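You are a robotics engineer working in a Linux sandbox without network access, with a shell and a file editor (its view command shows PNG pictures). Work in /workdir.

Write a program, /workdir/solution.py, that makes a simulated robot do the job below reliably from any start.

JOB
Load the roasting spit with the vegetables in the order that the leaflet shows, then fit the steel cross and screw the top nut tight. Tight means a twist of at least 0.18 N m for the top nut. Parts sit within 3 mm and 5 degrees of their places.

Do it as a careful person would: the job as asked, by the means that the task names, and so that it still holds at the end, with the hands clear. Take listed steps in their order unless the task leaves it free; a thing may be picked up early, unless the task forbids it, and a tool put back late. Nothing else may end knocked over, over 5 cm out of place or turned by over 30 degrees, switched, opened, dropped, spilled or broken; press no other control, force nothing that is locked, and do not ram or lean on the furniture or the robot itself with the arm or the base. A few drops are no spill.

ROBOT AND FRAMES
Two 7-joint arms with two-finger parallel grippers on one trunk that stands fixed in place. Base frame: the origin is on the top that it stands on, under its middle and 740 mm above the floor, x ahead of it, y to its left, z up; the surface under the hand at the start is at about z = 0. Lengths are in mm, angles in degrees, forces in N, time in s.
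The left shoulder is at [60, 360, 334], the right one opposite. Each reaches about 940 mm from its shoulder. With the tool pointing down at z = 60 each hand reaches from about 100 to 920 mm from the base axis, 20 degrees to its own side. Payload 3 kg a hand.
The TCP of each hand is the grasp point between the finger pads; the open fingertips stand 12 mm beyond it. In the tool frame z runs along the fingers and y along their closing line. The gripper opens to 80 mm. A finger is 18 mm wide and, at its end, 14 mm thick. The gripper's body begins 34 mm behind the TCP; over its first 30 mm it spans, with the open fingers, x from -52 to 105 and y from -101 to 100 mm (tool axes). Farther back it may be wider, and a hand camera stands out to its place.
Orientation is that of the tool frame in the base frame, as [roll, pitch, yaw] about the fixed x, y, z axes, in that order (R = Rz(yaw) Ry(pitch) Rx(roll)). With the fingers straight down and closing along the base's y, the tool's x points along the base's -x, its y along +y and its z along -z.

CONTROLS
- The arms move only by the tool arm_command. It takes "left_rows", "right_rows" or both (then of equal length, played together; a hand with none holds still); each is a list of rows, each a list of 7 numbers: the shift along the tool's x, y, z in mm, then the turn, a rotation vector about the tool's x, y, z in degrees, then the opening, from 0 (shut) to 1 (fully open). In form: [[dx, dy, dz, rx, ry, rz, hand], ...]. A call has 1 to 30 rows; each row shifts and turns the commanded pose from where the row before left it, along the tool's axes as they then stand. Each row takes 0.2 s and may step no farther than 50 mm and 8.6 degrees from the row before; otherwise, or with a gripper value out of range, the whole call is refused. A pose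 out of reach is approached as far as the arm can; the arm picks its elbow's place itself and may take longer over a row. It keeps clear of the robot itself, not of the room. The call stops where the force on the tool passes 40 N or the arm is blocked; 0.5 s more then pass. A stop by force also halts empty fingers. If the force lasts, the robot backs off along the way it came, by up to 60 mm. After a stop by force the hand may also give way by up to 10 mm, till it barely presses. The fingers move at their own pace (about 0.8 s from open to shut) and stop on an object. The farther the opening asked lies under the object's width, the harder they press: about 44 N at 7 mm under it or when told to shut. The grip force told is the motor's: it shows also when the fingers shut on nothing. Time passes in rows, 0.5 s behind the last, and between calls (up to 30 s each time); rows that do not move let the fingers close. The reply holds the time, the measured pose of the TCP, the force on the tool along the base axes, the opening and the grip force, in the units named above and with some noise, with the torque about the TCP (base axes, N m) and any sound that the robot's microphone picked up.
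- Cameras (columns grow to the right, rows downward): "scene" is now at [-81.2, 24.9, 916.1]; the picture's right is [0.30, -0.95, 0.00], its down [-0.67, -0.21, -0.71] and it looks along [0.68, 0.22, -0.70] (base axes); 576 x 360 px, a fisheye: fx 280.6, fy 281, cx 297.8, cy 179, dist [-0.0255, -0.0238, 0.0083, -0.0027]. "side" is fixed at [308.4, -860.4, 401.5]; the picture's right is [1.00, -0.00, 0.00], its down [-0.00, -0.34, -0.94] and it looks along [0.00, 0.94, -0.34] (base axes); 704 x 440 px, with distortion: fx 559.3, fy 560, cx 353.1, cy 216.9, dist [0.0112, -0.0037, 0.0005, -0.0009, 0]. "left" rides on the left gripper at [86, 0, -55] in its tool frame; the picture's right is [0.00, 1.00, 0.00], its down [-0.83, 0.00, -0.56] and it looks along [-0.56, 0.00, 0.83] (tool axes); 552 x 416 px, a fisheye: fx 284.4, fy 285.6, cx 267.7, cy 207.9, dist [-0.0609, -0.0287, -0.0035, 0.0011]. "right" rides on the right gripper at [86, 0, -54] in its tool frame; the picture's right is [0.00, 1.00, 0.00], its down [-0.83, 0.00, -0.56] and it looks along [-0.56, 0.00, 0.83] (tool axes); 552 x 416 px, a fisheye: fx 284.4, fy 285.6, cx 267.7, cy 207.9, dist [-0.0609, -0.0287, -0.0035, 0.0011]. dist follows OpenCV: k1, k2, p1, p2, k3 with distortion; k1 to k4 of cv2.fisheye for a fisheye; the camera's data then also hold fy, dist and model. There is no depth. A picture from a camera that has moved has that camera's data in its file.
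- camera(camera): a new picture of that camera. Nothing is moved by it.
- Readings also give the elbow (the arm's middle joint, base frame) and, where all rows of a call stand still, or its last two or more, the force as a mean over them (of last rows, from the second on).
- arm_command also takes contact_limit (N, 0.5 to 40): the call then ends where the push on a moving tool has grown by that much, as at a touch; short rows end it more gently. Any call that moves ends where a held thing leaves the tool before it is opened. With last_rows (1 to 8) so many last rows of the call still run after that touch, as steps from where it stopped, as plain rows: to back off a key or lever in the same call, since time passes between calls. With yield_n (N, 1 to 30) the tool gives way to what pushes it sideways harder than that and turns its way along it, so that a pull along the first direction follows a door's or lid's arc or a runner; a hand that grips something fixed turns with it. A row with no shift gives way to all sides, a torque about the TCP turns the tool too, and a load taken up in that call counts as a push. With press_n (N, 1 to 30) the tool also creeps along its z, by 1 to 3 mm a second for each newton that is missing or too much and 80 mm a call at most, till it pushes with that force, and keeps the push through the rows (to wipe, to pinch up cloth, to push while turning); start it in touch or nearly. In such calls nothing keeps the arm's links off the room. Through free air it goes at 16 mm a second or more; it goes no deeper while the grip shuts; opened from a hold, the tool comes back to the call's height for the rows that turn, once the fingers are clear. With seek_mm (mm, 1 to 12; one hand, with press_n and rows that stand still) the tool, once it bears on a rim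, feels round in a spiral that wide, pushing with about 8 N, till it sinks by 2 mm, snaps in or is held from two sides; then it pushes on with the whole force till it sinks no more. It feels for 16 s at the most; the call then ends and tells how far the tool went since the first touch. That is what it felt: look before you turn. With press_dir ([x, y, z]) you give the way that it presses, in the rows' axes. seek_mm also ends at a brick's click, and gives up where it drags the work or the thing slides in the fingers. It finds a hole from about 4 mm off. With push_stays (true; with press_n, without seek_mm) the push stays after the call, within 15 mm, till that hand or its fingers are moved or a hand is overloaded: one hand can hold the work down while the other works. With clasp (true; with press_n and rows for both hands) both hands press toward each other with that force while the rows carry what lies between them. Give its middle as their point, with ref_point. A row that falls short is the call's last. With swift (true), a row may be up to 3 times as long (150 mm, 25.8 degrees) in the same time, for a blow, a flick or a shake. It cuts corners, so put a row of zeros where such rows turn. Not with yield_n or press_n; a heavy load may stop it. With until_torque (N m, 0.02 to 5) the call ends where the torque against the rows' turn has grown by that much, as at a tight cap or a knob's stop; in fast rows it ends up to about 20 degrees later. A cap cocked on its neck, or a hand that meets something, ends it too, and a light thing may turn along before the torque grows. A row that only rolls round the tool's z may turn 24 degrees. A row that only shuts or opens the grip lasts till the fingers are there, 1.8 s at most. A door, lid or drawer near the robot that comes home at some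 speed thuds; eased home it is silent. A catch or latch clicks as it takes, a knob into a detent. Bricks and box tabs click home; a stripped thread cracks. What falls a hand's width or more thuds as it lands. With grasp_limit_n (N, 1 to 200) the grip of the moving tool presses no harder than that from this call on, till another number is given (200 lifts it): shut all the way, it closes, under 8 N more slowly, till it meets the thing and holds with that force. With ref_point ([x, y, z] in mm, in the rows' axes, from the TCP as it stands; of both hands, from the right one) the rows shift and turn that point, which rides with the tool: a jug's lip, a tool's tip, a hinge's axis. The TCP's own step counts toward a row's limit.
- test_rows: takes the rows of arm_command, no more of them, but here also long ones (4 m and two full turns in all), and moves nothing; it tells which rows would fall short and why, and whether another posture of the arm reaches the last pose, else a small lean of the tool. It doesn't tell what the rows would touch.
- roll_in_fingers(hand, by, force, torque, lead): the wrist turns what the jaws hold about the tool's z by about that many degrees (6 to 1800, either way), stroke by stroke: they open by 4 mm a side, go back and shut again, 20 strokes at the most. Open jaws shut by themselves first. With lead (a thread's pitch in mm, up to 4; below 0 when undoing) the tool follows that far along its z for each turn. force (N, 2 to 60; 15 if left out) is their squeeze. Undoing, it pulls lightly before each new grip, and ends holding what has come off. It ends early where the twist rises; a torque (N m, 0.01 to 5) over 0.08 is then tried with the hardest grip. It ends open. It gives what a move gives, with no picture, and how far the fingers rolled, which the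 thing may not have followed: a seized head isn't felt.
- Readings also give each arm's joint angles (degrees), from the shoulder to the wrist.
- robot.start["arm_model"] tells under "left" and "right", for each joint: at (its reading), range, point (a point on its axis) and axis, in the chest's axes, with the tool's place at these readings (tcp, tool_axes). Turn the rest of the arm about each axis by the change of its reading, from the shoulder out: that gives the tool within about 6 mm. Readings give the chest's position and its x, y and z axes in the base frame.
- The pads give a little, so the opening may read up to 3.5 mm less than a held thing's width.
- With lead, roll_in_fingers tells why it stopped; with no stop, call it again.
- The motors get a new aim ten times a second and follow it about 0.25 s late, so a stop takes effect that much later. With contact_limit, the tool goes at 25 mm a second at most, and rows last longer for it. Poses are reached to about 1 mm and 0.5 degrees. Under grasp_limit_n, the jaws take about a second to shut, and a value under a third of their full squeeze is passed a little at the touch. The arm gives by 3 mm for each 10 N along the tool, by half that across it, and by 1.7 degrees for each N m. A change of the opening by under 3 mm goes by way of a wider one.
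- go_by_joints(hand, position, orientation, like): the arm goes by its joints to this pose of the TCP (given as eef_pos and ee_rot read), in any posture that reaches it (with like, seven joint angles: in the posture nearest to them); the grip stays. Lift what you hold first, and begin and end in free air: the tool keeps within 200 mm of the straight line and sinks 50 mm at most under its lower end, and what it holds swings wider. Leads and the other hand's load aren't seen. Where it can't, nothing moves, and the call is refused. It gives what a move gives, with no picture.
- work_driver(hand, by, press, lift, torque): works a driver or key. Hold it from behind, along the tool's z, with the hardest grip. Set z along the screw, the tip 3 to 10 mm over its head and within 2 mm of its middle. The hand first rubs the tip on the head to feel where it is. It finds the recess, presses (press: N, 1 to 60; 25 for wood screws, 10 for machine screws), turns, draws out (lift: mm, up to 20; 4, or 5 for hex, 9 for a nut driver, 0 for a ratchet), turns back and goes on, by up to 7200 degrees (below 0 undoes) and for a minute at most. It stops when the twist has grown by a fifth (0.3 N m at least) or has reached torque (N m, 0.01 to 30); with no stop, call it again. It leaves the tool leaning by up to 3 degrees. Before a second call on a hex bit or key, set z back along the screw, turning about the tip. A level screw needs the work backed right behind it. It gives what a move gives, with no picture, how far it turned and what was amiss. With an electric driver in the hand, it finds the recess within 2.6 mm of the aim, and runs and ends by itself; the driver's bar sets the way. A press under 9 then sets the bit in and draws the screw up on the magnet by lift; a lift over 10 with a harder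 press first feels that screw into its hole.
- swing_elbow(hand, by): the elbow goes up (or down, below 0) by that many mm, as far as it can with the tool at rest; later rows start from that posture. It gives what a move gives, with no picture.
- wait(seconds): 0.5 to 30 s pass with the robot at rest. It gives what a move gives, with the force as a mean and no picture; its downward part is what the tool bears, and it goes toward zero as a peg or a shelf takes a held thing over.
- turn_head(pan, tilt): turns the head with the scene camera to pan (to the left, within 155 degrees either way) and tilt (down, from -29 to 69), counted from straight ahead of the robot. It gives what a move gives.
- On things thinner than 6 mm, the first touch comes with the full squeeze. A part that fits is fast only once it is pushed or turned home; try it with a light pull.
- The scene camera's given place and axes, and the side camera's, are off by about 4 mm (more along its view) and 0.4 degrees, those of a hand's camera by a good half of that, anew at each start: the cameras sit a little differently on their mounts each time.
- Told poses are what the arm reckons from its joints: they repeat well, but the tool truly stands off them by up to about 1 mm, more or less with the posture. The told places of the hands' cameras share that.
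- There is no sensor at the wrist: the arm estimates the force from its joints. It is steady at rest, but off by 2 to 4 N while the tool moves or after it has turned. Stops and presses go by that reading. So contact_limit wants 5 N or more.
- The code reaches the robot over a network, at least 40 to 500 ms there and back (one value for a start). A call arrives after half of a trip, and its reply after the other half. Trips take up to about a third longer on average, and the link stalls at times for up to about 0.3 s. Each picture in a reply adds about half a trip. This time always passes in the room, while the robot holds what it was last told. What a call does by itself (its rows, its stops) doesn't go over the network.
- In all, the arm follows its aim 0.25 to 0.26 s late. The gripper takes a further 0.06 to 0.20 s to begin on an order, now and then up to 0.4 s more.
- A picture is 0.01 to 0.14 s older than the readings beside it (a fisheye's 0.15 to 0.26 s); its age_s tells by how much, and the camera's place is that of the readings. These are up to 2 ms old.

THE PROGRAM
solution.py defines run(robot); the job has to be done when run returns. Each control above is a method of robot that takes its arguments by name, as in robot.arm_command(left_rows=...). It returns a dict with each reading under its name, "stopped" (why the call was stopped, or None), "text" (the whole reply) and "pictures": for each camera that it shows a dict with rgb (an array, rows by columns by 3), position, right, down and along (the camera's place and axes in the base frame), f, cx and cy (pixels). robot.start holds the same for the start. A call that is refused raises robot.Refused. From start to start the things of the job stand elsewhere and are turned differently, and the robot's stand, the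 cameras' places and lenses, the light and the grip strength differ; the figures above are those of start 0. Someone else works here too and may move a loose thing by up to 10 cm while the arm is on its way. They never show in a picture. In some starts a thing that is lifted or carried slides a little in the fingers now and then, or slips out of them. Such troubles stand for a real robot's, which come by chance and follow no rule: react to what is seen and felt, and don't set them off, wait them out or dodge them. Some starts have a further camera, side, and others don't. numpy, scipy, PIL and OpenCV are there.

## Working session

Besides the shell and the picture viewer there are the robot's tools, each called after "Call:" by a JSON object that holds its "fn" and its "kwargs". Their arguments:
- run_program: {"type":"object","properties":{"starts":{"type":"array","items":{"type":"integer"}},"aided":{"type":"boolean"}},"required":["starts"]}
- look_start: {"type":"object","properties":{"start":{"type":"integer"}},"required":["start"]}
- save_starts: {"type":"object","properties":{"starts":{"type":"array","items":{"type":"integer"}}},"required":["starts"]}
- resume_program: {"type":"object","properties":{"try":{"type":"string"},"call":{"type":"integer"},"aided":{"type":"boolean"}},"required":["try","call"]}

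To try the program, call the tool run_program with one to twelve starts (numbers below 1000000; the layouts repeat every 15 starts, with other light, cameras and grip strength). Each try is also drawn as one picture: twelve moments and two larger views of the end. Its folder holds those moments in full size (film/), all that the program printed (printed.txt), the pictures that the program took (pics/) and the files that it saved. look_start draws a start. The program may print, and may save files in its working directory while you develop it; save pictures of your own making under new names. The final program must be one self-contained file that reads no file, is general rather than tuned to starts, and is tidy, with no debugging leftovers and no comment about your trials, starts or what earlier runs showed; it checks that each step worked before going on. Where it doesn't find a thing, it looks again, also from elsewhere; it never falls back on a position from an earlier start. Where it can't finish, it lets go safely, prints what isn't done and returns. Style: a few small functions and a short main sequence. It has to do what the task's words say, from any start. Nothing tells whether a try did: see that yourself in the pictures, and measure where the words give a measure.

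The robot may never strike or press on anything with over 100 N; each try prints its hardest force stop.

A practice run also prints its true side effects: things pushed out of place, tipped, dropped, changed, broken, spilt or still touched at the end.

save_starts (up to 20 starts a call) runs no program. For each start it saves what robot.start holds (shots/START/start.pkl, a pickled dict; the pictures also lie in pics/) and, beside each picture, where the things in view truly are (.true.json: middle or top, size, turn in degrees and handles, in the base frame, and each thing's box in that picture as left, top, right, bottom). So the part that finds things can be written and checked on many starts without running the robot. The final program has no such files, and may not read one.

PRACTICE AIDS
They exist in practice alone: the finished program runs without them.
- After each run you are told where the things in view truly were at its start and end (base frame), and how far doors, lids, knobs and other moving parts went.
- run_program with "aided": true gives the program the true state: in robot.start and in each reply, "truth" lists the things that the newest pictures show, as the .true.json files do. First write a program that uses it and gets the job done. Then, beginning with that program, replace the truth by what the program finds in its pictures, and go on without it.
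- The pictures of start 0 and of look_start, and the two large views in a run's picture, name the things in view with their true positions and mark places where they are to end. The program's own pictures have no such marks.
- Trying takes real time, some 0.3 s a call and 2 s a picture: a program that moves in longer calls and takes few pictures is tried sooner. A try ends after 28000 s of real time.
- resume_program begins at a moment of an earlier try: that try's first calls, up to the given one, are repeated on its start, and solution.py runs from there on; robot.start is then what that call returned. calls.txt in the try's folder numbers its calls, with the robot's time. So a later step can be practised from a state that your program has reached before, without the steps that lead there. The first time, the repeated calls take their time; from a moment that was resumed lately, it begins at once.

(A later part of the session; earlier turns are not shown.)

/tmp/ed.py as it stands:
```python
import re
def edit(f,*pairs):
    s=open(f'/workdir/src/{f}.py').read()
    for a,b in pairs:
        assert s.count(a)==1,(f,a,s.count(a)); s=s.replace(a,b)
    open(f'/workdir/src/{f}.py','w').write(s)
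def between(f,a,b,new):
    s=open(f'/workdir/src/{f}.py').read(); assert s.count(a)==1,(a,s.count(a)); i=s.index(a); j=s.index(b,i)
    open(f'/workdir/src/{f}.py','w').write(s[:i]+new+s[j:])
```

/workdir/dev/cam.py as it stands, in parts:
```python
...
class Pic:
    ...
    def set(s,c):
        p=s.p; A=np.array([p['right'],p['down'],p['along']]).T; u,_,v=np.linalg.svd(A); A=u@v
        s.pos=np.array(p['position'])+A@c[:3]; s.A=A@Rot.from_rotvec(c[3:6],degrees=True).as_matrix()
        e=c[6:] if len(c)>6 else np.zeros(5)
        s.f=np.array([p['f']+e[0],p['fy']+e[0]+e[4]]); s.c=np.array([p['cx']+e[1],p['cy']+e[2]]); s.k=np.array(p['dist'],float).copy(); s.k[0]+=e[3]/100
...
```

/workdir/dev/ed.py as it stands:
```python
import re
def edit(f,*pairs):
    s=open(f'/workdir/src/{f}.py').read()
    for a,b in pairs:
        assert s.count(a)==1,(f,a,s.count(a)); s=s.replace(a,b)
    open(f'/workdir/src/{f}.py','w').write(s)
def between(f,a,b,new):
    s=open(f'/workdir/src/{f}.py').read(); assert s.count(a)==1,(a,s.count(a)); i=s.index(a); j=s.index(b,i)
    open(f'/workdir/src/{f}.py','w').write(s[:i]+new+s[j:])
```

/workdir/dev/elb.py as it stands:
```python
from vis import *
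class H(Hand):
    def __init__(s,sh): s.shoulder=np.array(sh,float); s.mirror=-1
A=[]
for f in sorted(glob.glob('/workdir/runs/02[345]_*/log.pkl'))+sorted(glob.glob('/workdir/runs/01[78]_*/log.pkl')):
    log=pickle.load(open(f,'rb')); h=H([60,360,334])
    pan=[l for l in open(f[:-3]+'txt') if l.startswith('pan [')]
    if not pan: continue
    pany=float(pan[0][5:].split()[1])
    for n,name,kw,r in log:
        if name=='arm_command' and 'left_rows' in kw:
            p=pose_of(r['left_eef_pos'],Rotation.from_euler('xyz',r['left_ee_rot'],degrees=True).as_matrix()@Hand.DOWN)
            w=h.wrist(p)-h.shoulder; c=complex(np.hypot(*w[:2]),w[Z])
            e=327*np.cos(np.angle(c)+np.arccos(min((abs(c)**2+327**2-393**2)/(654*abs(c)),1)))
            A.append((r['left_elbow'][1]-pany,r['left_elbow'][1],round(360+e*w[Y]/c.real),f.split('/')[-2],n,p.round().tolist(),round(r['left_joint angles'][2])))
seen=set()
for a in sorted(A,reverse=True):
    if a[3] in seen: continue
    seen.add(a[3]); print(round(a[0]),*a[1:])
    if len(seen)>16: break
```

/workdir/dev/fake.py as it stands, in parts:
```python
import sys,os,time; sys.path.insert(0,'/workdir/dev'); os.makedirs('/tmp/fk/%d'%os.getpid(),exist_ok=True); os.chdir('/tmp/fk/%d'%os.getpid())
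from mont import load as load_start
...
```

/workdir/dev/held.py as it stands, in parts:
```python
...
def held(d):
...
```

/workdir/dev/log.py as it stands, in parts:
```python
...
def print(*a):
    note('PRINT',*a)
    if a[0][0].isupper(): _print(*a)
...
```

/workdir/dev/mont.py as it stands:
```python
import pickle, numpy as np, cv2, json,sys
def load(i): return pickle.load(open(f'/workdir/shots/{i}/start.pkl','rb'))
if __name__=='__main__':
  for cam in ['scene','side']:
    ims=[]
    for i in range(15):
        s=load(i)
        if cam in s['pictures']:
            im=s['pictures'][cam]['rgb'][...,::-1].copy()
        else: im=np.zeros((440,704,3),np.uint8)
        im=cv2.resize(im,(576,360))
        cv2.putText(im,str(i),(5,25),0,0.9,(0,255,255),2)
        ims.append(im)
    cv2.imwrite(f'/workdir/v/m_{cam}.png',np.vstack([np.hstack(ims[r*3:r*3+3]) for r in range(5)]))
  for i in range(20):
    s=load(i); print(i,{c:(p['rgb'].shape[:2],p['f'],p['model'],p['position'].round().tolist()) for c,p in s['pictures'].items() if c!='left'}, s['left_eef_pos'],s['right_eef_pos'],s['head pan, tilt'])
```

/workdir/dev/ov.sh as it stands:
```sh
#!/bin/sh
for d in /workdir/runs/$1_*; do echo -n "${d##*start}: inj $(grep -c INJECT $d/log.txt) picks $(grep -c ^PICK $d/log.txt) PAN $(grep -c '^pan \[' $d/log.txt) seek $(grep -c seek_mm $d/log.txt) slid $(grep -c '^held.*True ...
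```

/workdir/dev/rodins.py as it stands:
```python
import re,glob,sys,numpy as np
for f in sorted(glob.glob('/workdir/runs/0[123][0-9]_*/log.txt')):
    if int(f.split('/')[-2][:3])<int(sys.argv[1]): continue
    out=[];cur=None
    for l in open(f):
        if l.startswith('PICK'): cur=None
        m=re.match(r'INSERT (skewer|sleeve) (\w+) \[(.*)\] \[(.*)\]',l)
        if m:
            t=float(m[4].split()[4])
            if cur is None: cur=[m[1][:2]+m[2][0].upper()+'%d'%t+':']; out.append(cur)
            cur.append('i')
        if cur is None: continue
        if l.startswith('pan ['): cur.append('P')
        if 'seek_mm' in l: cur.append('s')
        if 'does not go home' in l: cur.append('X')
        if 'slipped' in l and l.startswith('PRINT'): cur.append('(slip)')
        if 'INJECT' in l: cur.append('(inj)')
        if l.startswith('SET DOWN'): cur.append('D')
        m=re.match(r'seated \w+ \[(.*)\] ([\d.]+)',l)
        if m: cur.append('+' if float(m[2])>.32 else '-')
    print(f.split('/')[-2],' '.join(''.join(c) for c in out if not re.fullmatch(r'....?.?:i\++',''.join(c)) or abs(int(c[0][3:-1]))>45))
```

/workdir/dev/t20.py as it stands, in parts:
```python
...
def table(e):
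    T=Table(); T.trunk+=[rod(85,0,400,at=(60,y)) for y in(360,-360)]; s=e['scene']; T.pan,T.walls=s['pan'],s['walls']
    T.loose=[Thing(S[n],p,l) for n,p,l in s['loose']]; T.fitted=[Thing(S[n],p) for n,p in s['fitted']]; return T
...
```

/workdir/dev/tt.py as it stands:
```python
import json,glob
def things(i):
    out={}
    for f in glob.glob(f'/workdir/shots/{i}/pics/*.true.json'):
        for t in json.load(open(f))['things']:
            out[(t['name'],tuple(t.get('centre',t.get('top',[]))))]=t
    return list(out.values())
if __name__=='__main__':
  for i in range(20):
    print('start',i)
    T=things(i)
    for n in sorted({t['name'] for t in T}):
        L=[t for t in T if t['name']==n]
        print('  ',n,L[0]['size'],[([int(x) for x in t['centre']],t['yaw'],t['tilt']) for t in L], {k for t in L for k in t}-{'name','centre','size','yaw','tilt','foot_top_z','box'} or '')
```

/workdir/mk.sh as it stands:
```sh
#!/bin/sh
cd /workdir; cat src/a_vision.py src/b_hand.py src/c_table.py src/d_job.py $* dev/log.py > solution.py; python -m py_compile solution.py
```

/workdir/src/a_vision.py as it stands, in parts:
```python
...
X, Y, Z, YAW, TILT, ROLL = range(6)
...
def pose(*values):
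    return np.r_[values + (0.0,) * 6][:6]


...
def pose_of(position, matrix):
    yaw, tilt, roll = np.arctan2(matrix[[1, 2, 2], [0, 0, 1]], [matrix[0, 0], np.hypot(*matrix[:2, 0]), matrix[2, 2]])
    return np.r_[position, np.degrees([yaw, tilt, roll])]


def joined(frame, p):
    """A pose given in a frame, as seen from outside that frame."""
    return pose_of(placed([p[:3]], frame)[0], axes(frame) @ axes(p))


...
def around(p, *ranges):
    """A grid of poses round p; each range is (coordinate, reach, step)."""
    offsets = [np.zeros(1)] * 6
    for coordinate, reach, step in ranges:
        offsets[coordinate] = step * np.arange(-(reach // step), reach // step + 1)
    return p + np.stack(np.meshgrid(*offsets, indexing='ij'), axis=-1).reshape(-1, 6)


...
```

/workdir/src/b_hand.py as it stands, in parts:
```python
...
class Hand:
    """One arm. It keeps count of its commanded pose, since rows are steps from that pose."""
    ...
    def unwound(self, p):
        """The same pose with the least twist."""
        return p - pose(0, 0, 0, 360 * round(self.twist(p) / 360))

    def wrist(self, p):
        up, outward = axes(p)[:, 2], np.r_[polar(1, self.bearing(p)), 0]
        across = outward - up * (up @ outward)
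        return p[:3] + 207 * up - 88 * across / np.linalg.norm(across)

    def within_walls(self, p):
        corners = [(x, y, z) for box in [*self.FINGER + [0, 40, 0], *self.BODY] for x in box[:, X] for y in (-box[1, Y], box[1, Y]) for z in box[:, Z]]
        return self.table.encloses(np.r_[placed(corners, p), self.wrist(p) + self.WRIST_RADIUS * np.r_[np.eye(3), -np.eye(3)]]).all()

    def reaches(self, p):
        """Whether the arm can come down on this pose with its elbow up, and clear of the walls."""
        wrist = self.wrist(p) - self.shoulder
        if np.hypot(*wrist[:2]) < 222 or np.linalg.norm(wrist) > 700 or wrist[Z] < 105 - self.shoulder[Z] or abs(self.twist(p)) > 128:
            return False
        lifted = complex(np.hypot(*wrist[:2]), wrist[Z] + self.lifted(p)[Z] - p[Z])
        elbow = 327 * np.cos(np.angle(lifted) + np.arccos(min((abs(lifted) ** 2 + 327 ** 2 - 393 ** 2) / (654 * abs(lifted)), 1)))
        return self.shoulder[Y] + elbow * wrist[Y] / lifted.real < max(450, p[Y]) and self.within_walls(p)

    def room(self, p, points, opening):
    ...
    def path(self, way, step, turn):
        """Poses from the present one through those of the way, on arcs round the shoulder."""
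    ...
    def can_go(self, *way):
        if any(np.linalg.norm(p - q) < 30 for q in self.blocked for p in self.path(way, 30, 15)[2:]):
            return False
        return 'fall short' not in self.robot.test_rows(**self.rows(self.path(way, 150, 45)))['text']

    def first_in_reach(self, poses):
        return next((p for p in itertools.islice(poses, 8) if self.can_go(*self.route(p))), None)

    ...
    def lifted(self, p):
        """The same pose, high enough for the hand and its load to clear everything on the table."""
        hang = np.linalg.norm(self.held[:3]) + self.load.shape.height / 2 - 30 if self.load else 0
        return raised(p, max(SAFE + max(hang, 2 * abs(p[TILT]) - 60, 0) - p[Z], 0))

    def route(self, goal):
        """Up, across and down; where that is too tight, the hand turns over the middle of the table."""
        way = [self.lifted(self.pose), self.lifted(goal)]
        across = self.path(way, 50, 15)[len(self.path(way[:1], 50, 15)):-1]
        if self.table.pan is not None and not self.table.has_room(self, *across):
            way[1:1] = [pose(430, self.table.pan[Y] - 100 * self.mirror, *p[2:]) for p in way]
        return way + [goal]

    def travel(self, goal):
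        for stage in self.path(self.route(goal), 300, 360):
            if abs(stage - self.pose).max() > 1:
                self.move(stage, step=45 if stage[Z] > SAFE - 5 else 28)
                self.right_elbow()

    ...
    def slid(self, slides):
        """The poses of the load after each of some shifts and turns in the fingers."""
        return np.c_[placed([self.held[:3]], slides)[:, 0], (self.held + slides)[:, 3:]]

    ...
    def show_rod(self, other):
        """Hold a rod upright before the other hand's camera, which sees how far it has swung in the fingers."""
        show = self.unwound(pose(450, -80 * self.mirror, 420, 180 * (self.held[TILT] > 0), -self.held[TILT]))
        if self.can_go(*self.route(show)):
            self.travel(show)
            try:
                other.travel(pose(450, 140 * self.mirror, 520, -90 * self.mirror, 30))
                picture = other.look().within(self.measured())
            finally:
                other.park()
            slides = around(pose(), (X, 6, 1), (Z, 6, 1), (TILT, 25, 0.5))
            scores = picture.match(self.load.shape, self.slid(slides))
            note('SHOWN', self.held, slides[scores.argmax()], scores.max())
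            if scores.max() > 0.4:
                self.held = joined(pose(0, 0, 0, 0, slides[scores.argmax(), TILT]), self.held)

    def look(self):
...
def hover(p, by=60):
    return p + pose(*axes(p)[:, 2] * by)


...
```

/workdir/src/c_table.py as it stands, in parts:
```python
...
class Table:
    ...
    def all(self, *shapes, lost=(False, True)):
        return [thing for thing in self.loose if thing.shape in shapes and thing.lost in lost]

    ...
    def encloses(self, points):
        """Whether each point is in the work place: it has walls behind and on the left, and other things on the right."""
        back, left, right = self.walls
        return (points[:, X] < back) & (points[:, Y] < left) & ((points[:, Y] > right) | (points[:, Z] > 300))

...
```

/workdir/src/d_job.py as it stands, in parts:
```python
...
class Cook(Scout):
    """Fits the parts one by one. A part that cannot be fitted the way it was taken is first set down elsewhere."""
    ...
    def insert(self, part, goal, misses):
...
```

```bash
cd /workdir/dev; cat > /tmp/e.py <<'E'
import sys; sys.path.insert(0,'/workdir/dev')
from ed import *
edit('b_hand',("self.unwound(pose(450, -80 * self.mirror, 420, 180 * (self.held[TILT] > 0), -self.held[TILT]))","self.lifted(self.unwound(pose(450, -50 * self.mirror, 0, 180 * (self.held[TILT] > 0), -self.held[TILT])))"),
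("pose(450, 140 * self.mirror, 520, -90 * self.mirror, 30)","pose(450, 170 * self.mirror, show[Z] + 100, -90 * self.mirror, 30)"),
("around(pose(), (X, 6, 1), (Z, 6, 1), (TILT, 25, 0.5))","around(pose(), (X, 1, 1), (Z, 1, 1), (TILT, 25, 0.25))"),
("""            if scores.max() > 0.4:
                self.held = joined(pose(0, 0, 0, 0, slides[scores.argmax(), TILT]), self.held)
""","""            if scores.max() > 0.28:
                self.held = self.slid(slides)[scores.argmax()]
"""),
("if self.can_go(*self.route(p))), None)","if self.can_go(*self.route(p), hover(p), self.lifted(hover(p)))), None)"),
("""        for stage in self.path(self.route(goal), 300, 360):
""","""        \"\"\"Go in stages, shorter ones where a drifting elbow would soon meet a wall.\"\"\"
        roomy = self.table.walls and self.table.encloses(self.shoulder + [[0, 280, 0]]).all()
        for stage in self.path(self.route(goal), 300, 360 if roomy else 60):
"""))
E
python /tmp/e.py; cat > plan_cross.py <<'E'


# ---- development: rods taken crosswise
_leaflet=leaflet
leaflet=lambda:_leaflet()[:5]
_grasps=Cook.grasps
def _cross_grasps(self,ways,things):
    k=len(self.table.fitted); want=[54,64,-40,64,32][k]; side=['right','left','left','right','left'][k]
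    if len(self.table.tried)>3: yield from _grasps(self,ways,things)
    for way in sorted(ways,key=lambda w:abs(w[1][TILT]-want)+30*(w[0].side!=side)): yield from _grasps(self,[way],things)
Cook.grasps=_cross_grasps
E
cd ..; ./mk.sh dev/plan_cross.py; OMP_NUM_THREADS=1 timeout 550 python dev/fake.py 0; grep "SHOWN\|PRINT" /tmp/fk/log0.txt
```

```text
Done: the spit is loaded and its nut is tight.
layout 0 clock 319 lifts 5 cpu 37
SHOWN [ 45.    0.  -37.5   0.   54.    0. ] [-1.   0.   0.   0.   0.5  0. ] 0.9918112730430865
SHOWN [ 49.6   0.  -29.    0.   64.    0. ] [1. 0. 0. 0. 0. 0.] 0.9813237882758824
SHOWN [-27.5   0.  -52.6   0.  -30.    0. ] [0. 0. 1. 0. 0. 0.] 0.9883946415998074
SHOWN [ 49.4   0.  -29.2   0.   64.    0. ] [0. 0. 0. 0. 0. 0.] 0.9849586161450814
SHOWN [ 29.3   0.  -51.7   0.   32.    0. ] [ 1.  0. -1.  0.  0.  0.] 0.9843160590010398
PRINT Done: the spit is loaded and its nut is tight.
```

Call:
{"fn": "run_program", "kwargs": {"starts": [0,8,9], "aided": true}}

```text
start 0: the program ran to its end; ended at 554 s after 320 calls; force stops 0; side effects: none; picture: runs/026_start0/film.png
truly, at the start (base frame, mm): spit pan middle [282.0, -10.0, 88.0], turned -91.0 degrees; post sleeve middle [427.0, -395.0, 101.0], turned -88.0 degrees; skewer middle [423.0, -229.0, 81.0], turned -88.0 degrees; new potato middle [190.0, 220.0, 27.0], turned -108.0 degrees; carrot chunk middle [259.0, 194.0, 22.0], turned -108.0 degrees; red onion middle [329.0, 168.0, 25.0], turned -108.0 degrees; skewer middle [424.0, -269.0, 81.0], turned -88.0 degrees; red onion middle [347.0, 242.0, 25.0], turned -28.0 degrees; carrot chunk middle [278.0, 268.0, 22.0], turned -28.0 degrees; new potato middle [208.0, 294.0, 27.0], turned -28.0 degrees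; skewer middle [425.0, -309.0, 81.0], turned -88.0 degrees; new potato middle [238.0, 365.0, 27.0], turned 52.0 degrees; carrot chunk middle [307.0, 338.0, 22.0], turned 52.0 degrees; red onion middle [376.0, 312.0, 25.0], turned 52.0 degrees; skewer middle [427.0, -349.0, 81.0], turned -88.0 degrees; red onion middle [395.0, 386.0, 25.0], turned 132.0 degrees
truly, at the end (base frame, mm): spit pan middle [282.0, -10.0, 88.0], turned -91.0 degrees; post sleeve middle [282.0, -10.0, 79.0], turned 44.0 degrees; skewer middle [324.0, 29.0, 87.0], turned 75.0 degrees; new potato middle [190.0, 220.0, 27.0], turned -108.0 degrees; carrot chunk middle [259.0, 194.0, 22.0], turned -108.0 degrees; red onion middle [329.0, 168.0, 25.0], turned -108.0 degrees; skewer middle [242.0, 31.0, 87.0], turned -1.0 degrees; red onion middle [347.0, 242.0, 25.0], turned -28.0 degrees; carrot chunk middle [278.0, 268.0, 22.0], turned -28.0 degrees; new potato middle [208.0, 294.0, 27.0], turned -28.0 degrees; skewer middle [240.0, -50.0, 87.0], turned 45.0 degrees; new potato middle [238.0, 365.0, 27.0], turned 52.0 degrees; carrot chunk middle [307.0, 338.0, 22.0], turned 52.0 degrees; red onion middle [376.0, 312.0, 25.0], turned 52.0 degrees; skewer middle [323.0, -52.0, 87.0], turned 15.0 degrees; red onion middle [395.0, 386.0, 25.0], turned 132.0 degrees
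Done: the spit is loaded and its nut is tight.

start 8: the program ran to its end; ended at 443 s after 270 calls; force stops 0; side effects: none; picture: runs/026_start8/film.png
truly, at the start (base frame, mm): spit pan middle [278.0, 269.0, 88.0], turned -83.0 degrees; post sleeve middle [389.0, -53.0, 101.0], turned -106.0 degrees; skewer middle [437.0, 106.0, 81.0], turned -106.0 degrees; new potato middle [185.0, 478.0, 27.0], turned -89.0 degrees; carrot chunk middle [259.0, 476.0, 22.0], turned -89.0 degrees; red onion middle [333.0, 474.0, 25.0], turned -89.0 degrees; skewer middle [426.0, 67.0, 81.0], turned -106.0 degrees; red onion middle [326.0, 550.0, 25.0], turned -9.0 degrees; carrot chunk middle [252.0, 552.0, 22.0], turned -9.0 degrees; new potato middle [177.0, 554.0, 27.0], turned -9.0 degrees; skewer middle [415.0, 29.0, 81.0], turned -106.0 degrees; new potato middle [182.0, 630.0, 27.0], turned 71.0 degrees; carrot chunk middle [256.0, 628.0, 22.0], turned 71.0 degrees; red onion middle [330.0, 626.0, 25.0], turned 71.0 degrees; skewer middle [404.0, -9.0, 81.0], turned -106.0 degrees; red onion middle [323.0, 702.0, 25.0], turned 151.0 degrees
truly, at the end (base frame, mm): spit pan middle [278.0, 269.0, 88.0], turned -83.0 degrees; post sleeve middle [278.0, 269.0, 79.0], turned -23.0 degrees; skewer middle [242.0, 225.0, 87.0], turned 7.0 degrees; new potato middle [185.0, 478.0, 27.0], turned -89.0 degrees; carrot chunk middle [259.0, 476.0, 22.0], turned -89.0 degrees; red onion middle [333.0, 474.0, 25.0], turned -89.0 degrees; skewer middle [312.0, 315.0, 87.0], turned 131.0 degrees; red onion middle [326.0, 550.0, 25.0], turned -9.0 degrees; carrot chunk middle [252.0, 552.0, 22.0], turned -9.0 degrees; new potato middle [177.0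, 554.0, 27.0], turned -9.0 degrees; skewer middle [324.0, 233.0, 87.0], turned -69.0 degrees; new potato middle [182.0, 630.0, 27.0], turned 71.0 degrees; carrot chunk middle [256.0, 628.0, 22.0], turned 71.0 degrees; red onion middle [330.0, 626.0, 25.0], turned 71.0 degrees; skewer middle [233.0, 305.0, 87.0], turned 22.0 degrees; red onion middle [323.0, 702.0, 25.0], turned 151.0 degrees
Done: the spit is loaded and its nut is tight.

start 9: the program ran to its end; ended at 487 s after 279 calls; force stops 0; side effects: none; picture: runs/026_start9/film.png
truly, at the start (base frame, mm): spit pan middle [270.0, 177.0, 88.0], turned -81.0 degrees; post sleeve middle [395.0, -168.0, 101.0], turned -94.0 degrees; skewer middle [407.0, -3.0, 81.0], turned -94.0 degrees; new potato middle [205.0, 362.0, 27.0], turned -86.0 degrees; carrot chunk middle [279.0, 365.0, 22.0], turned -86.0 degrees; red onion middle [353.0, 368.0, 25.0], turned -86.0 degrees; skewer middle [405.0, -43.0, 81.0], turned -94.0 degrees; red onion middle [341.0, 443.0, 25.0], turned -6.0 degrees; carrot chunk middle [267.0, 440.0, 22.0], turned -6.0 degrees; new potato middle [193.0, 438.0, 27.0], turned -6.0 degrees; skewer middle [402.0, -83.0, 81.0], turned -94.0 degrees; new potato middle [193.0, 514.0, 27.0], turned 74.0 degrees; carrot chunk middle [267.0, 517.0, 22.0], turned 74.0 degrees; red onion middle [341.0, 519.0, 25.0], turned 74.0 degrees; skewer middle [399.0, -123.0, 81.0], turned -94.0 degrees; red onion middle [329.0, 595.0, 25.0], turned 154.0 degrees
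truly, at the end (base frame, mm): spit pan middle [270.0, 177.0, 88.0], turned -81.0 degrees; post sleeve middle [269.0, 177.0, 79.0], turned -22.0 degrees; skewer middle [304.0, 226.0, 87.0], turned 66.0 degrees; new potato middle [205.0, 362.0, 27.0], turned -86.0 degrees; carrot chunk middle [279.0, 365.0, 22.0], turned -86.0 degrees; red onion middle [353.0, 368.0, 25.0], turned -86.0 degrees; skewer middle [236.0, 130.0, 87.0], turned 23.0 degrees; red onion middle [341.0, 443.0, 25.0], turned -6.0 degrees; carrot chunk middle [267.0, 440.0, 22.0], turned -6.0 degrees; new potato middle [193.0, 438.0, 27.0], turned -6.0 degrees; skewer middle [224.0, 213.0, 87.0], turned -172.0 degrees; new potato middle [193.0, 514.0, 27.0], turned 74.0 degrees; carrot chunk middle [267.0, 517.0, 22.0], turned 74.0 degrees; red onion middle [341.0, 519.0, 25.0], turned 74.0 degrees; skewer middle [317.0, 143.0, 87.0], turned -51.0 degrees; red onion middle [329.0, 595.0, 25.0], turned 154.0 degrees
Done: the spit is loaded and its nut is tight.
```

```bash
cd /workdir; python dev/rodins.py 26; sh dev/ov.sh 026; grep -h "SHOWN" runs/026_*/log.txt | tr -s ' ' | cut -c1-75; sed -i 's#02\[345\]_\*/log.pkl.))+sorted(glob.glob(./workdir/runs/01\[78\]_\*/log.pkl.))#%s_*/log.pkl'"'"'%sys.argv[1]))#' dev/elb.py; cd dev; python elb.py 026; cd ..; ./mk.sh
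```

```text
026_start0 slR53:i+ skL67:i++ skL-29:iD skL66:i++
026_start8 slR53:iPi+ skL65:i+++ skR-20:i++ skL66:i++
026_start9 slR54:i+ skL67:isXi++ skR-30:i++ skR65:i++
0: inj 0 picks 8 PAN 2 seek 0 slid 0 leant 3 nut  |  1 skewer: the left arm stopped short; 2 skewer: things are not where they we;
8: inj 0 picks 5 PAN 3 seek 0 slid 0 leant 0 nut  | 
9: inj 0 picks 5 PAN 2 seek 1 slid 0 leant 0 nut  |  1 skewer: it does not go home;
SHOWN [ 45. 0. -37.9 0. 54.1 0. ] [ 0. 0. -1. 0. -1. 0.] 0.7417028374013738
SHOWN [ 49.9 0. -28.9 0. 64.2 0. ] [ 0. 0. -1. 0. 3. 0.] 0.5282619524202854
SHOWN [-27.6 0. -52.7 0. -29.9 0. ] [-1. 0. 1. 0. 0. 0.] 0.5165115383797084
SHOWN [-28.6 0. -51.7 0. -29.9 0. ] [ 1. 0. 0. 0. -1.2 0. ] 0.4744055321533
SHOWN [ 48.8 0. -28.9 0. 63.8 0. ] [-1. 0. 1. 0. 2.2 0. ] 0.490584629855262
SHOWN [ 29.7 0. -50.7 0. 32. 0. ] [1. 0. 1. 0. 1. 0.] 0.4867998397261888
SHOWN [ 45. 0. -37.7 0. 53.8 0. ] [ 1. 0. 1. 0. -0.2 0. ] 0.767425205325993
SHOWN [ 45.9 0. -36.9 0. 53.6 0. ] [ 0. 0. 0. 0. -0.2 0. ] 0.74770596163471
SHOWN [ 49.5 0. -28.9 0. 64. 0. ] [-1. 0. 1. 0. 1.5 0. ] 0.5995640385204807
SHOWN [ 49.9 0. -28.3 0. 63.9 0. ] [-1. 0. -1. 0. 3. 0.] 0.5759234632393794
SHOWN [ 29.4 0. -51.2 0. 32.1 0. ] [-1. 0. -1. 0. 0. 0.] 0.5848649414796758
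SHOWN [ 45.1 0. -37. 0. 54. 0. ] [ 0. 0. -1. 0. 0.8 0. ] 0.7725443418641913
SHOWN [ 49.6 0. -29.1 0. 64. 0. ] [-1. 0. 0. 0. 3.8 0. ] 0.5470045748529917
SHOWN [ 50.4 0. -25.8 0. 67.7 0. ] [ 0. 0. -1. 0. 2.5 0. ] 0.56181056008976
SHOWN [-28.1 0. -51.7 0. -30.1 0. ] [-1. 0. 1. 0. -0.8 0. ] 0.7333145390628
SHOWN [ 48.8 0. -29.2 0. 63.8 0. ] [1. 0. 1. 0. 1.8 0. ] 0.6925329159968046
SHOWN [ 29.3 0. -51.7 0. 31.9 0. ] [-1. 0. -1. 0. -3. 0.] 0.463474635729857
525 514.0 437 026_start0 170 [252.0, 29.0, 329.0, -113.0, 30.0, -0.0] -26
278 454.9 420 026_start9 17 [321.0, 191.0, 225.0, -106.0, 0.0, 0.0] -14
156 426.0 360 026_start8 24 [388.0, 320.0, 224.0, -160.0, 20.0, -0.0] -33
```

```bash
cd /workdir; python - <<'E'
import pickle
log=pickle.load(open('runs/026_start0/log.pkl','rb'))
for n,name,kw,r in log:
    if 156<n<178 and (kw.get('hand')=='left' or 'left_rows' in kw) and 'left_eef_pos' in r:
        h='left'; print(n,name[:4],r[h+'_eef_pos'],r[h+'_ee_rot'],'elbow',r[h+'_elbow'],[round(q) for q in r[h+'_joint angles']],[l[:60] for l in r['text'].split('\n') if 'leant' in l])
E
```

```text
157 arm_ [448.9, 50.8, 328.8] [-179.7, 30.1, -179.6] elbow [73.8, 390.9, 658.9] [61, -17, -19, 143, -44, 38, 74] []
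158 go_b [449.1, 50.4, 329.1] [-179.7, 30.1, -179.7] elbow [51.9, 369.0, 659.9] [42, -17, -1, 144, -36, 34, 69] []Traceback (most recent call last):
  File "<stdin>", line 4, in <module>
AttributeError: 'str' object has no attribute 'get'
```

```bash
cd /workdir; cat > dev/seg.py <<'E'
import pickle,sys
log=pickle.load(open('/workdir/runs/%s/log.pkl'%sys.argv[1],'rb')); h=sys.argv[4]
for n,name,kw,r in log:
    if int(sys.argv[2])<n<int(sys.argv[3]) and name!='look' and (kw.get('hand')==h or h+'_rows' in kw) and h+'_eef_pos' in r:
        print(n,name[:4],r[h+'_eef_pos'],r[h+'_ee_rot'],'elbow',r[h+'_elbow'],[round(q) for q in r[h+'_joint angles']],[l[:60] for l in r['text'].split('\n') if 'leant' in l])
E
python dev/seg.py 026_start0 158 180 left; echo; python dev/seg.py 024_start71 420 430 left; python - <<'E'
import pickle,numpy as np
s=pickle.load(open('/workdir/shots/0/start.pkl','rb')); m=s['arm_model']['left']
for k,v in m.items(): print(k,np.round(v,2).tolist())
E
```

```text
165 arm_ [374.2, 34.2, 328.6] [-179.8, 30.0, 140.1] elbow [39.0, 438.0, 651.1] [59, -28, -15, 157, -25, 21, 25] []
166 go_b [374.0, 34.1, 328.1] [-179.8, 30.0, 140.1] elbow [21.0, 420.8, 653.2] [51, -27, -6, 158, -15, 20, 18] []
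167 arm_ [305.1, 28.0, 328.7] [-179.7, 30.0, 99.9] elbow [67.0, 508.1, 625.1] [77, -39, -29, 162, -6, 27, -26] []
168 go_b [304.9, 27.9, 328.6] [-179.7, 30.0, 99.9] elbow [28.0, 477.9, 636.9] [65, -36, -15, 162, 12, 27, -39] []
169 arm_ [253.1, 29.8, 327.8] [-180.0, 29.8, 66.9] elbow [64.0, 514.0, 622.0] [78, -41, -26, 160, 12, 42, -67] ['the left forearm leant on something, up to 17 N']
170 arm_ [252.4, 29.4, 328.6] [-179.9, 29.7, 66.9] elbow [64.0, 514.0, 622.0] [78, -41, -26, 160, 12, 42, -66] ['the left forearm leant on something, up to 21 N']
171 go_b [252.5, 29.4, 328.6] [-180.0, 29.8, 67.1] elbow [24.0, 486.0, 633.0] [66, -38, -14, 159, 25, 44, -76] ['the left forearm leant on something, up to 23 N']
173 arm_ [345.9, 30.0, 329.1] [-179.9, 29.8, 123.1] elbow [-16.9, 410.0, 647.0] [41, -31, 9, 160, 21, 22, -24] []
174 arm_ [449.9, 49.4, 328.3] [179.7, 29.8, 179.8] elbow [-18.0, 285.9, 642.1] [-8, -25, 50, 146, -2, 29, 44] []
175 go_b [449.8, 49.6, 328.3] [179.6, 30.0, 179.8] elbow [26.1, 337.9, 658.0] [18, -18, 23, 145, -25, 31, 61] []

422 arm_ [441.7, 370.8, 532.2] [-179.7, 10.4, -134.9] elbow [-56.0, 361.1, 639.1] [1, -35, 1, 125, -7, 83, 47] []
423 arm_ [383.7, 377.0, 334.3] [-179.7, 0.0, -89.9] elbow [-87.1, 332.9, 624.1] [-8, -42, 4, 156, 3, 65, 84] []
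426 arm_ [379.3, 206.7, 224.5] [-179.8, 15.1, 59.2] elbow [58.1, 483.1, 636.0] [61, -30, -44, 160, -8, 46, -94] []
427 go_b [379.3, 206.7, 224.7] [-179.8, 15.1, 59.2] elbow [30.9, 413.9, 655.1] [37, -24, -18, 160, 11, 46, -108] []
428 arm_ [378.8, 206.7, 144.4] [-179.9, 15.1, 59.2] elbow [95.9, 368.0, 658.9] [43, -10, -22, 162, 22, 32, -118] []
at [-17.55, -19.05, 1.76, 151.9, 0.84, 47.05, -16.42]
range [[-164.0, 164.0], [-99.0, 99.0], [-164.0, 164.0], [6.0, 174.0], [-164.0, 164.0], [-33.0, 179.0], [-209.0, 119.0]]
point [[60.0, 360.0, 0.0], [60.0, 360.0, 0.0], [-38.4, 328.9, 298.7], [36.7, 350.0, 325.6], [360.9, 444.4, 124.9], [360.9, 444.4, 124.9], [445.5, 469.3, 18.1]]
axis [[0.0, 0.0, -1.0], [-0.3, 0.95, 0.0], [0.31, 0.1, -0.95], [-0.27, 0.96, 0.01], [-0.7, -0.21, 0.68], [-0.28, 0.96, -0.0], [-0.0, 0.0, 1.0]]Traceback (most recent call last):
  File "<stdin>", line 3, in <module>
    return _wrapfunc(a, 'round', decimals=decimals, out=out)
    return _wrapit(obj, method, *args, **kwds)
    result = getattr(arr, method)(*args, **kwds)
numpy._core._exceptions._UFuncOutputCastingError: Cannot cast ufunc 'multiply' output from dtype('float64') to dtype('bool') with casting rule 'same_kind'
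```

```bash
cd /workdir/dev; cat > elb2.py <<'E'
from vis import *
class H(Hand):
    def __init__(s,sh): s.shoulder=np.array(sh,float); s.mirror=-1
A=[];P=set()
for f in sorted(glob.glob('/workdir/runs/02[3456]_*/log.pkl'))+sorted(glob.glob('/workdir/runs/01[78]_*/log.pkl')):
    log=pickle.load(open(f,'rb')); h=H([60,360,334])
    pan=[l for l in open(f[:-3]+'txt') if l.startswith('pan [')]
    if not pan: continue
    px,pany=map(float,pan[0][5:].split()[:2]); P.add((int(f.split('start')[1].split('/')[0])%15,round(px/5)*5,round(pany/5)*5))
    if pany>90: continue
    for n,name,kw,r in log:
        if name=='arm_command' and 'left_rows' in kw and n>5:
            p=pose_of(r['left_eef_pos'],Rotation.from_euler('xyz',r['left_ee_rot'],degrees=True).as_matrix()@Hand.DOWN)
            w=h.wrist(p)-h.shoulder; c=complex(np.hypot(*w[:2]),w[Z])
            e=327*np.cos(np.angle(c)+np.arccos(min((abs(c)**2+327**2-393**2)/(654*abs(c)),1)))
            A.append((r['left_elbow'][1],360+e*w[Y]/c.real,abs(c),p[Z],r['left_joint angles'][3]))
A=np.array(A); print(sorted(P))
for lo in range(220,420,15):
    s=A[(A[:,2]>=lo)&(A[:,2]<lo+15)&(A[:,3]>215)]
    if len(s): print(lo,len(s),'q4',s[:,4].mean().round(),'excess',np.percentile(s[:,0]-s[:,1],[50,90,100]).round(),'model',np.percentile(s[:,1],[50,90,100]).round(),'true',np.percentile(s[:,0],[50,90,100]).round())
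E
python elb2.py
```

```text
[(0, 280, -10), (0, 285, -10), (1, 270, -25), (2, 340, -25), (3, 285, -15), (3, 290, -15), (4, 260, -20), (5, 350, -20), (6, 320, -35), (6, 325, -35), (7, 310, 270), (7, 320, 265), (8, 280, 270), (9, 270, 175), (9, 270, 180), (10, 300, -25), (10, 300, -20), (11, 320, -5), (12, 315, 90), (13, 260, 0), (13, 265, -5), (14, 275, -15)]
220 5 q4 163.0 excess [-77. -30. -20.] model [408. 428. 428.] true [333. 378. 388.]
235 49 q4 168.0 excess [-9. 49. 70.] model [378. 426. 436.] true [368. 440. 448.]
250 97 q4 166.0 excess [-8. 30. 97.] model [363. 397. 448.] true [363. 424. 496.]
265 139 q4 162.0 excess [-1. 26. 72.] model [378. 435. 454.] true [375. 427. 508.]
280 125 q4 161.0 excess [ -3.  34. 113.] model [380. 415. 437.] true [385. 412. 514.]
295 126 q4 158.0 excess [-2. 27. 55.] model [371. 394. 446.] true [374. 392. 501.]
310 145 q4 155.0 excess [-5. 26. 54.] model [369. 381. 497.] true [364. 394. 432.]
325 137 q4 152.0 excess [-2. 13. 53.] model [362. 399. 410.] true [361. 394. 427.]
340 140 q4 150.0 excess [-3. 11. 51.] model [351. 361. 447.] true [348. 378. 446.]
355 193 q4 147.0 excess [-1. 12. 34.] model [339. 375. 455.] true [336. 379. 467.]
370 211 q4 144.0 excess [-1.  5. 70.] model [329. 374. 438.] true [328. 389. 443.]
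385 195 q4 141.0 excess [-0.  9. 46.] model [318. 382. 423.] true [317. 388. 436.]
400 154 q4 138.0 excess [-1.  8. 51.] model [307. 398. 412.] true [306. 404. 424.]
415 121 q4 135.0 excess [ 1. 14. 65.] model [307. 390. 401.] true [304. 404. 437.]
```

```bash
cd /workdir/dev; cat > /tmp/e.py <<'E'
import sys; sys.path.insert(0,'/workdir/dev')
from ed import *
edit('b_hand',("""        return self.shoulder[Y] + elbow * wrist[Y] / lifted.real < max(450, p[Y]) and self.within_walls(p)
""","""        to_the_left = elbow * wrist[Y] / lifted.real + 0.8 * max(330 - abs(lifted), 0)      # a folded arm turns its elbow out
        return self.table.encloses(self.shoulder + [[0, to_the_left + 85, 0]]).all() and self.within_walls(p)
"""))
E
python /tmp/e.py; cd ..; ./mk.sh; (OMP_NUM_THREADS=1 timeout 560 python dev/fake.py 6 4 > /tmp/f1.txt 2>&1 & OMP_NUM_THREADS=1 timeout 560 python dev/fake.py 8 1 > /tmp/f2.txt 2>&1; wait); cat /tmp/f1.txt /tmp/f2.txt; grep -c "^SET" /tmp/fk/log[1468].txt; grep -h PRINT /tmp/fk/log[1468].txt
```

```text
Done: the spit is loaded and its nut is tight.
layout 6 clock 641 lifts 19 cpu 76
Done: the spit is loaded and its nut is tight.
layout 4 clock 647 lifts 19 cpu 81
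Done: the spit is loaded and its nut is tight.
layout 8 clock 757 lifts 22 cpu 90
Done: the spit is loaded and its nut is tight.
layout 1 clock 664 lifts 19 cpu 81
/tmp/fk/log1.txt:0
/tmp/fk/log4.txt:0
/tmp/fk/log6.txt:0
/tmp/fk/log8.txt:3
PRINT Done: the spit is loaded and its nut is tight.
PRINT Done: the spit is loaded and its nut is tight.
PRINT Done: the spit is loaded and its nut is tight.
PRINT Done: the spit is loaded and its nut is tight.
```

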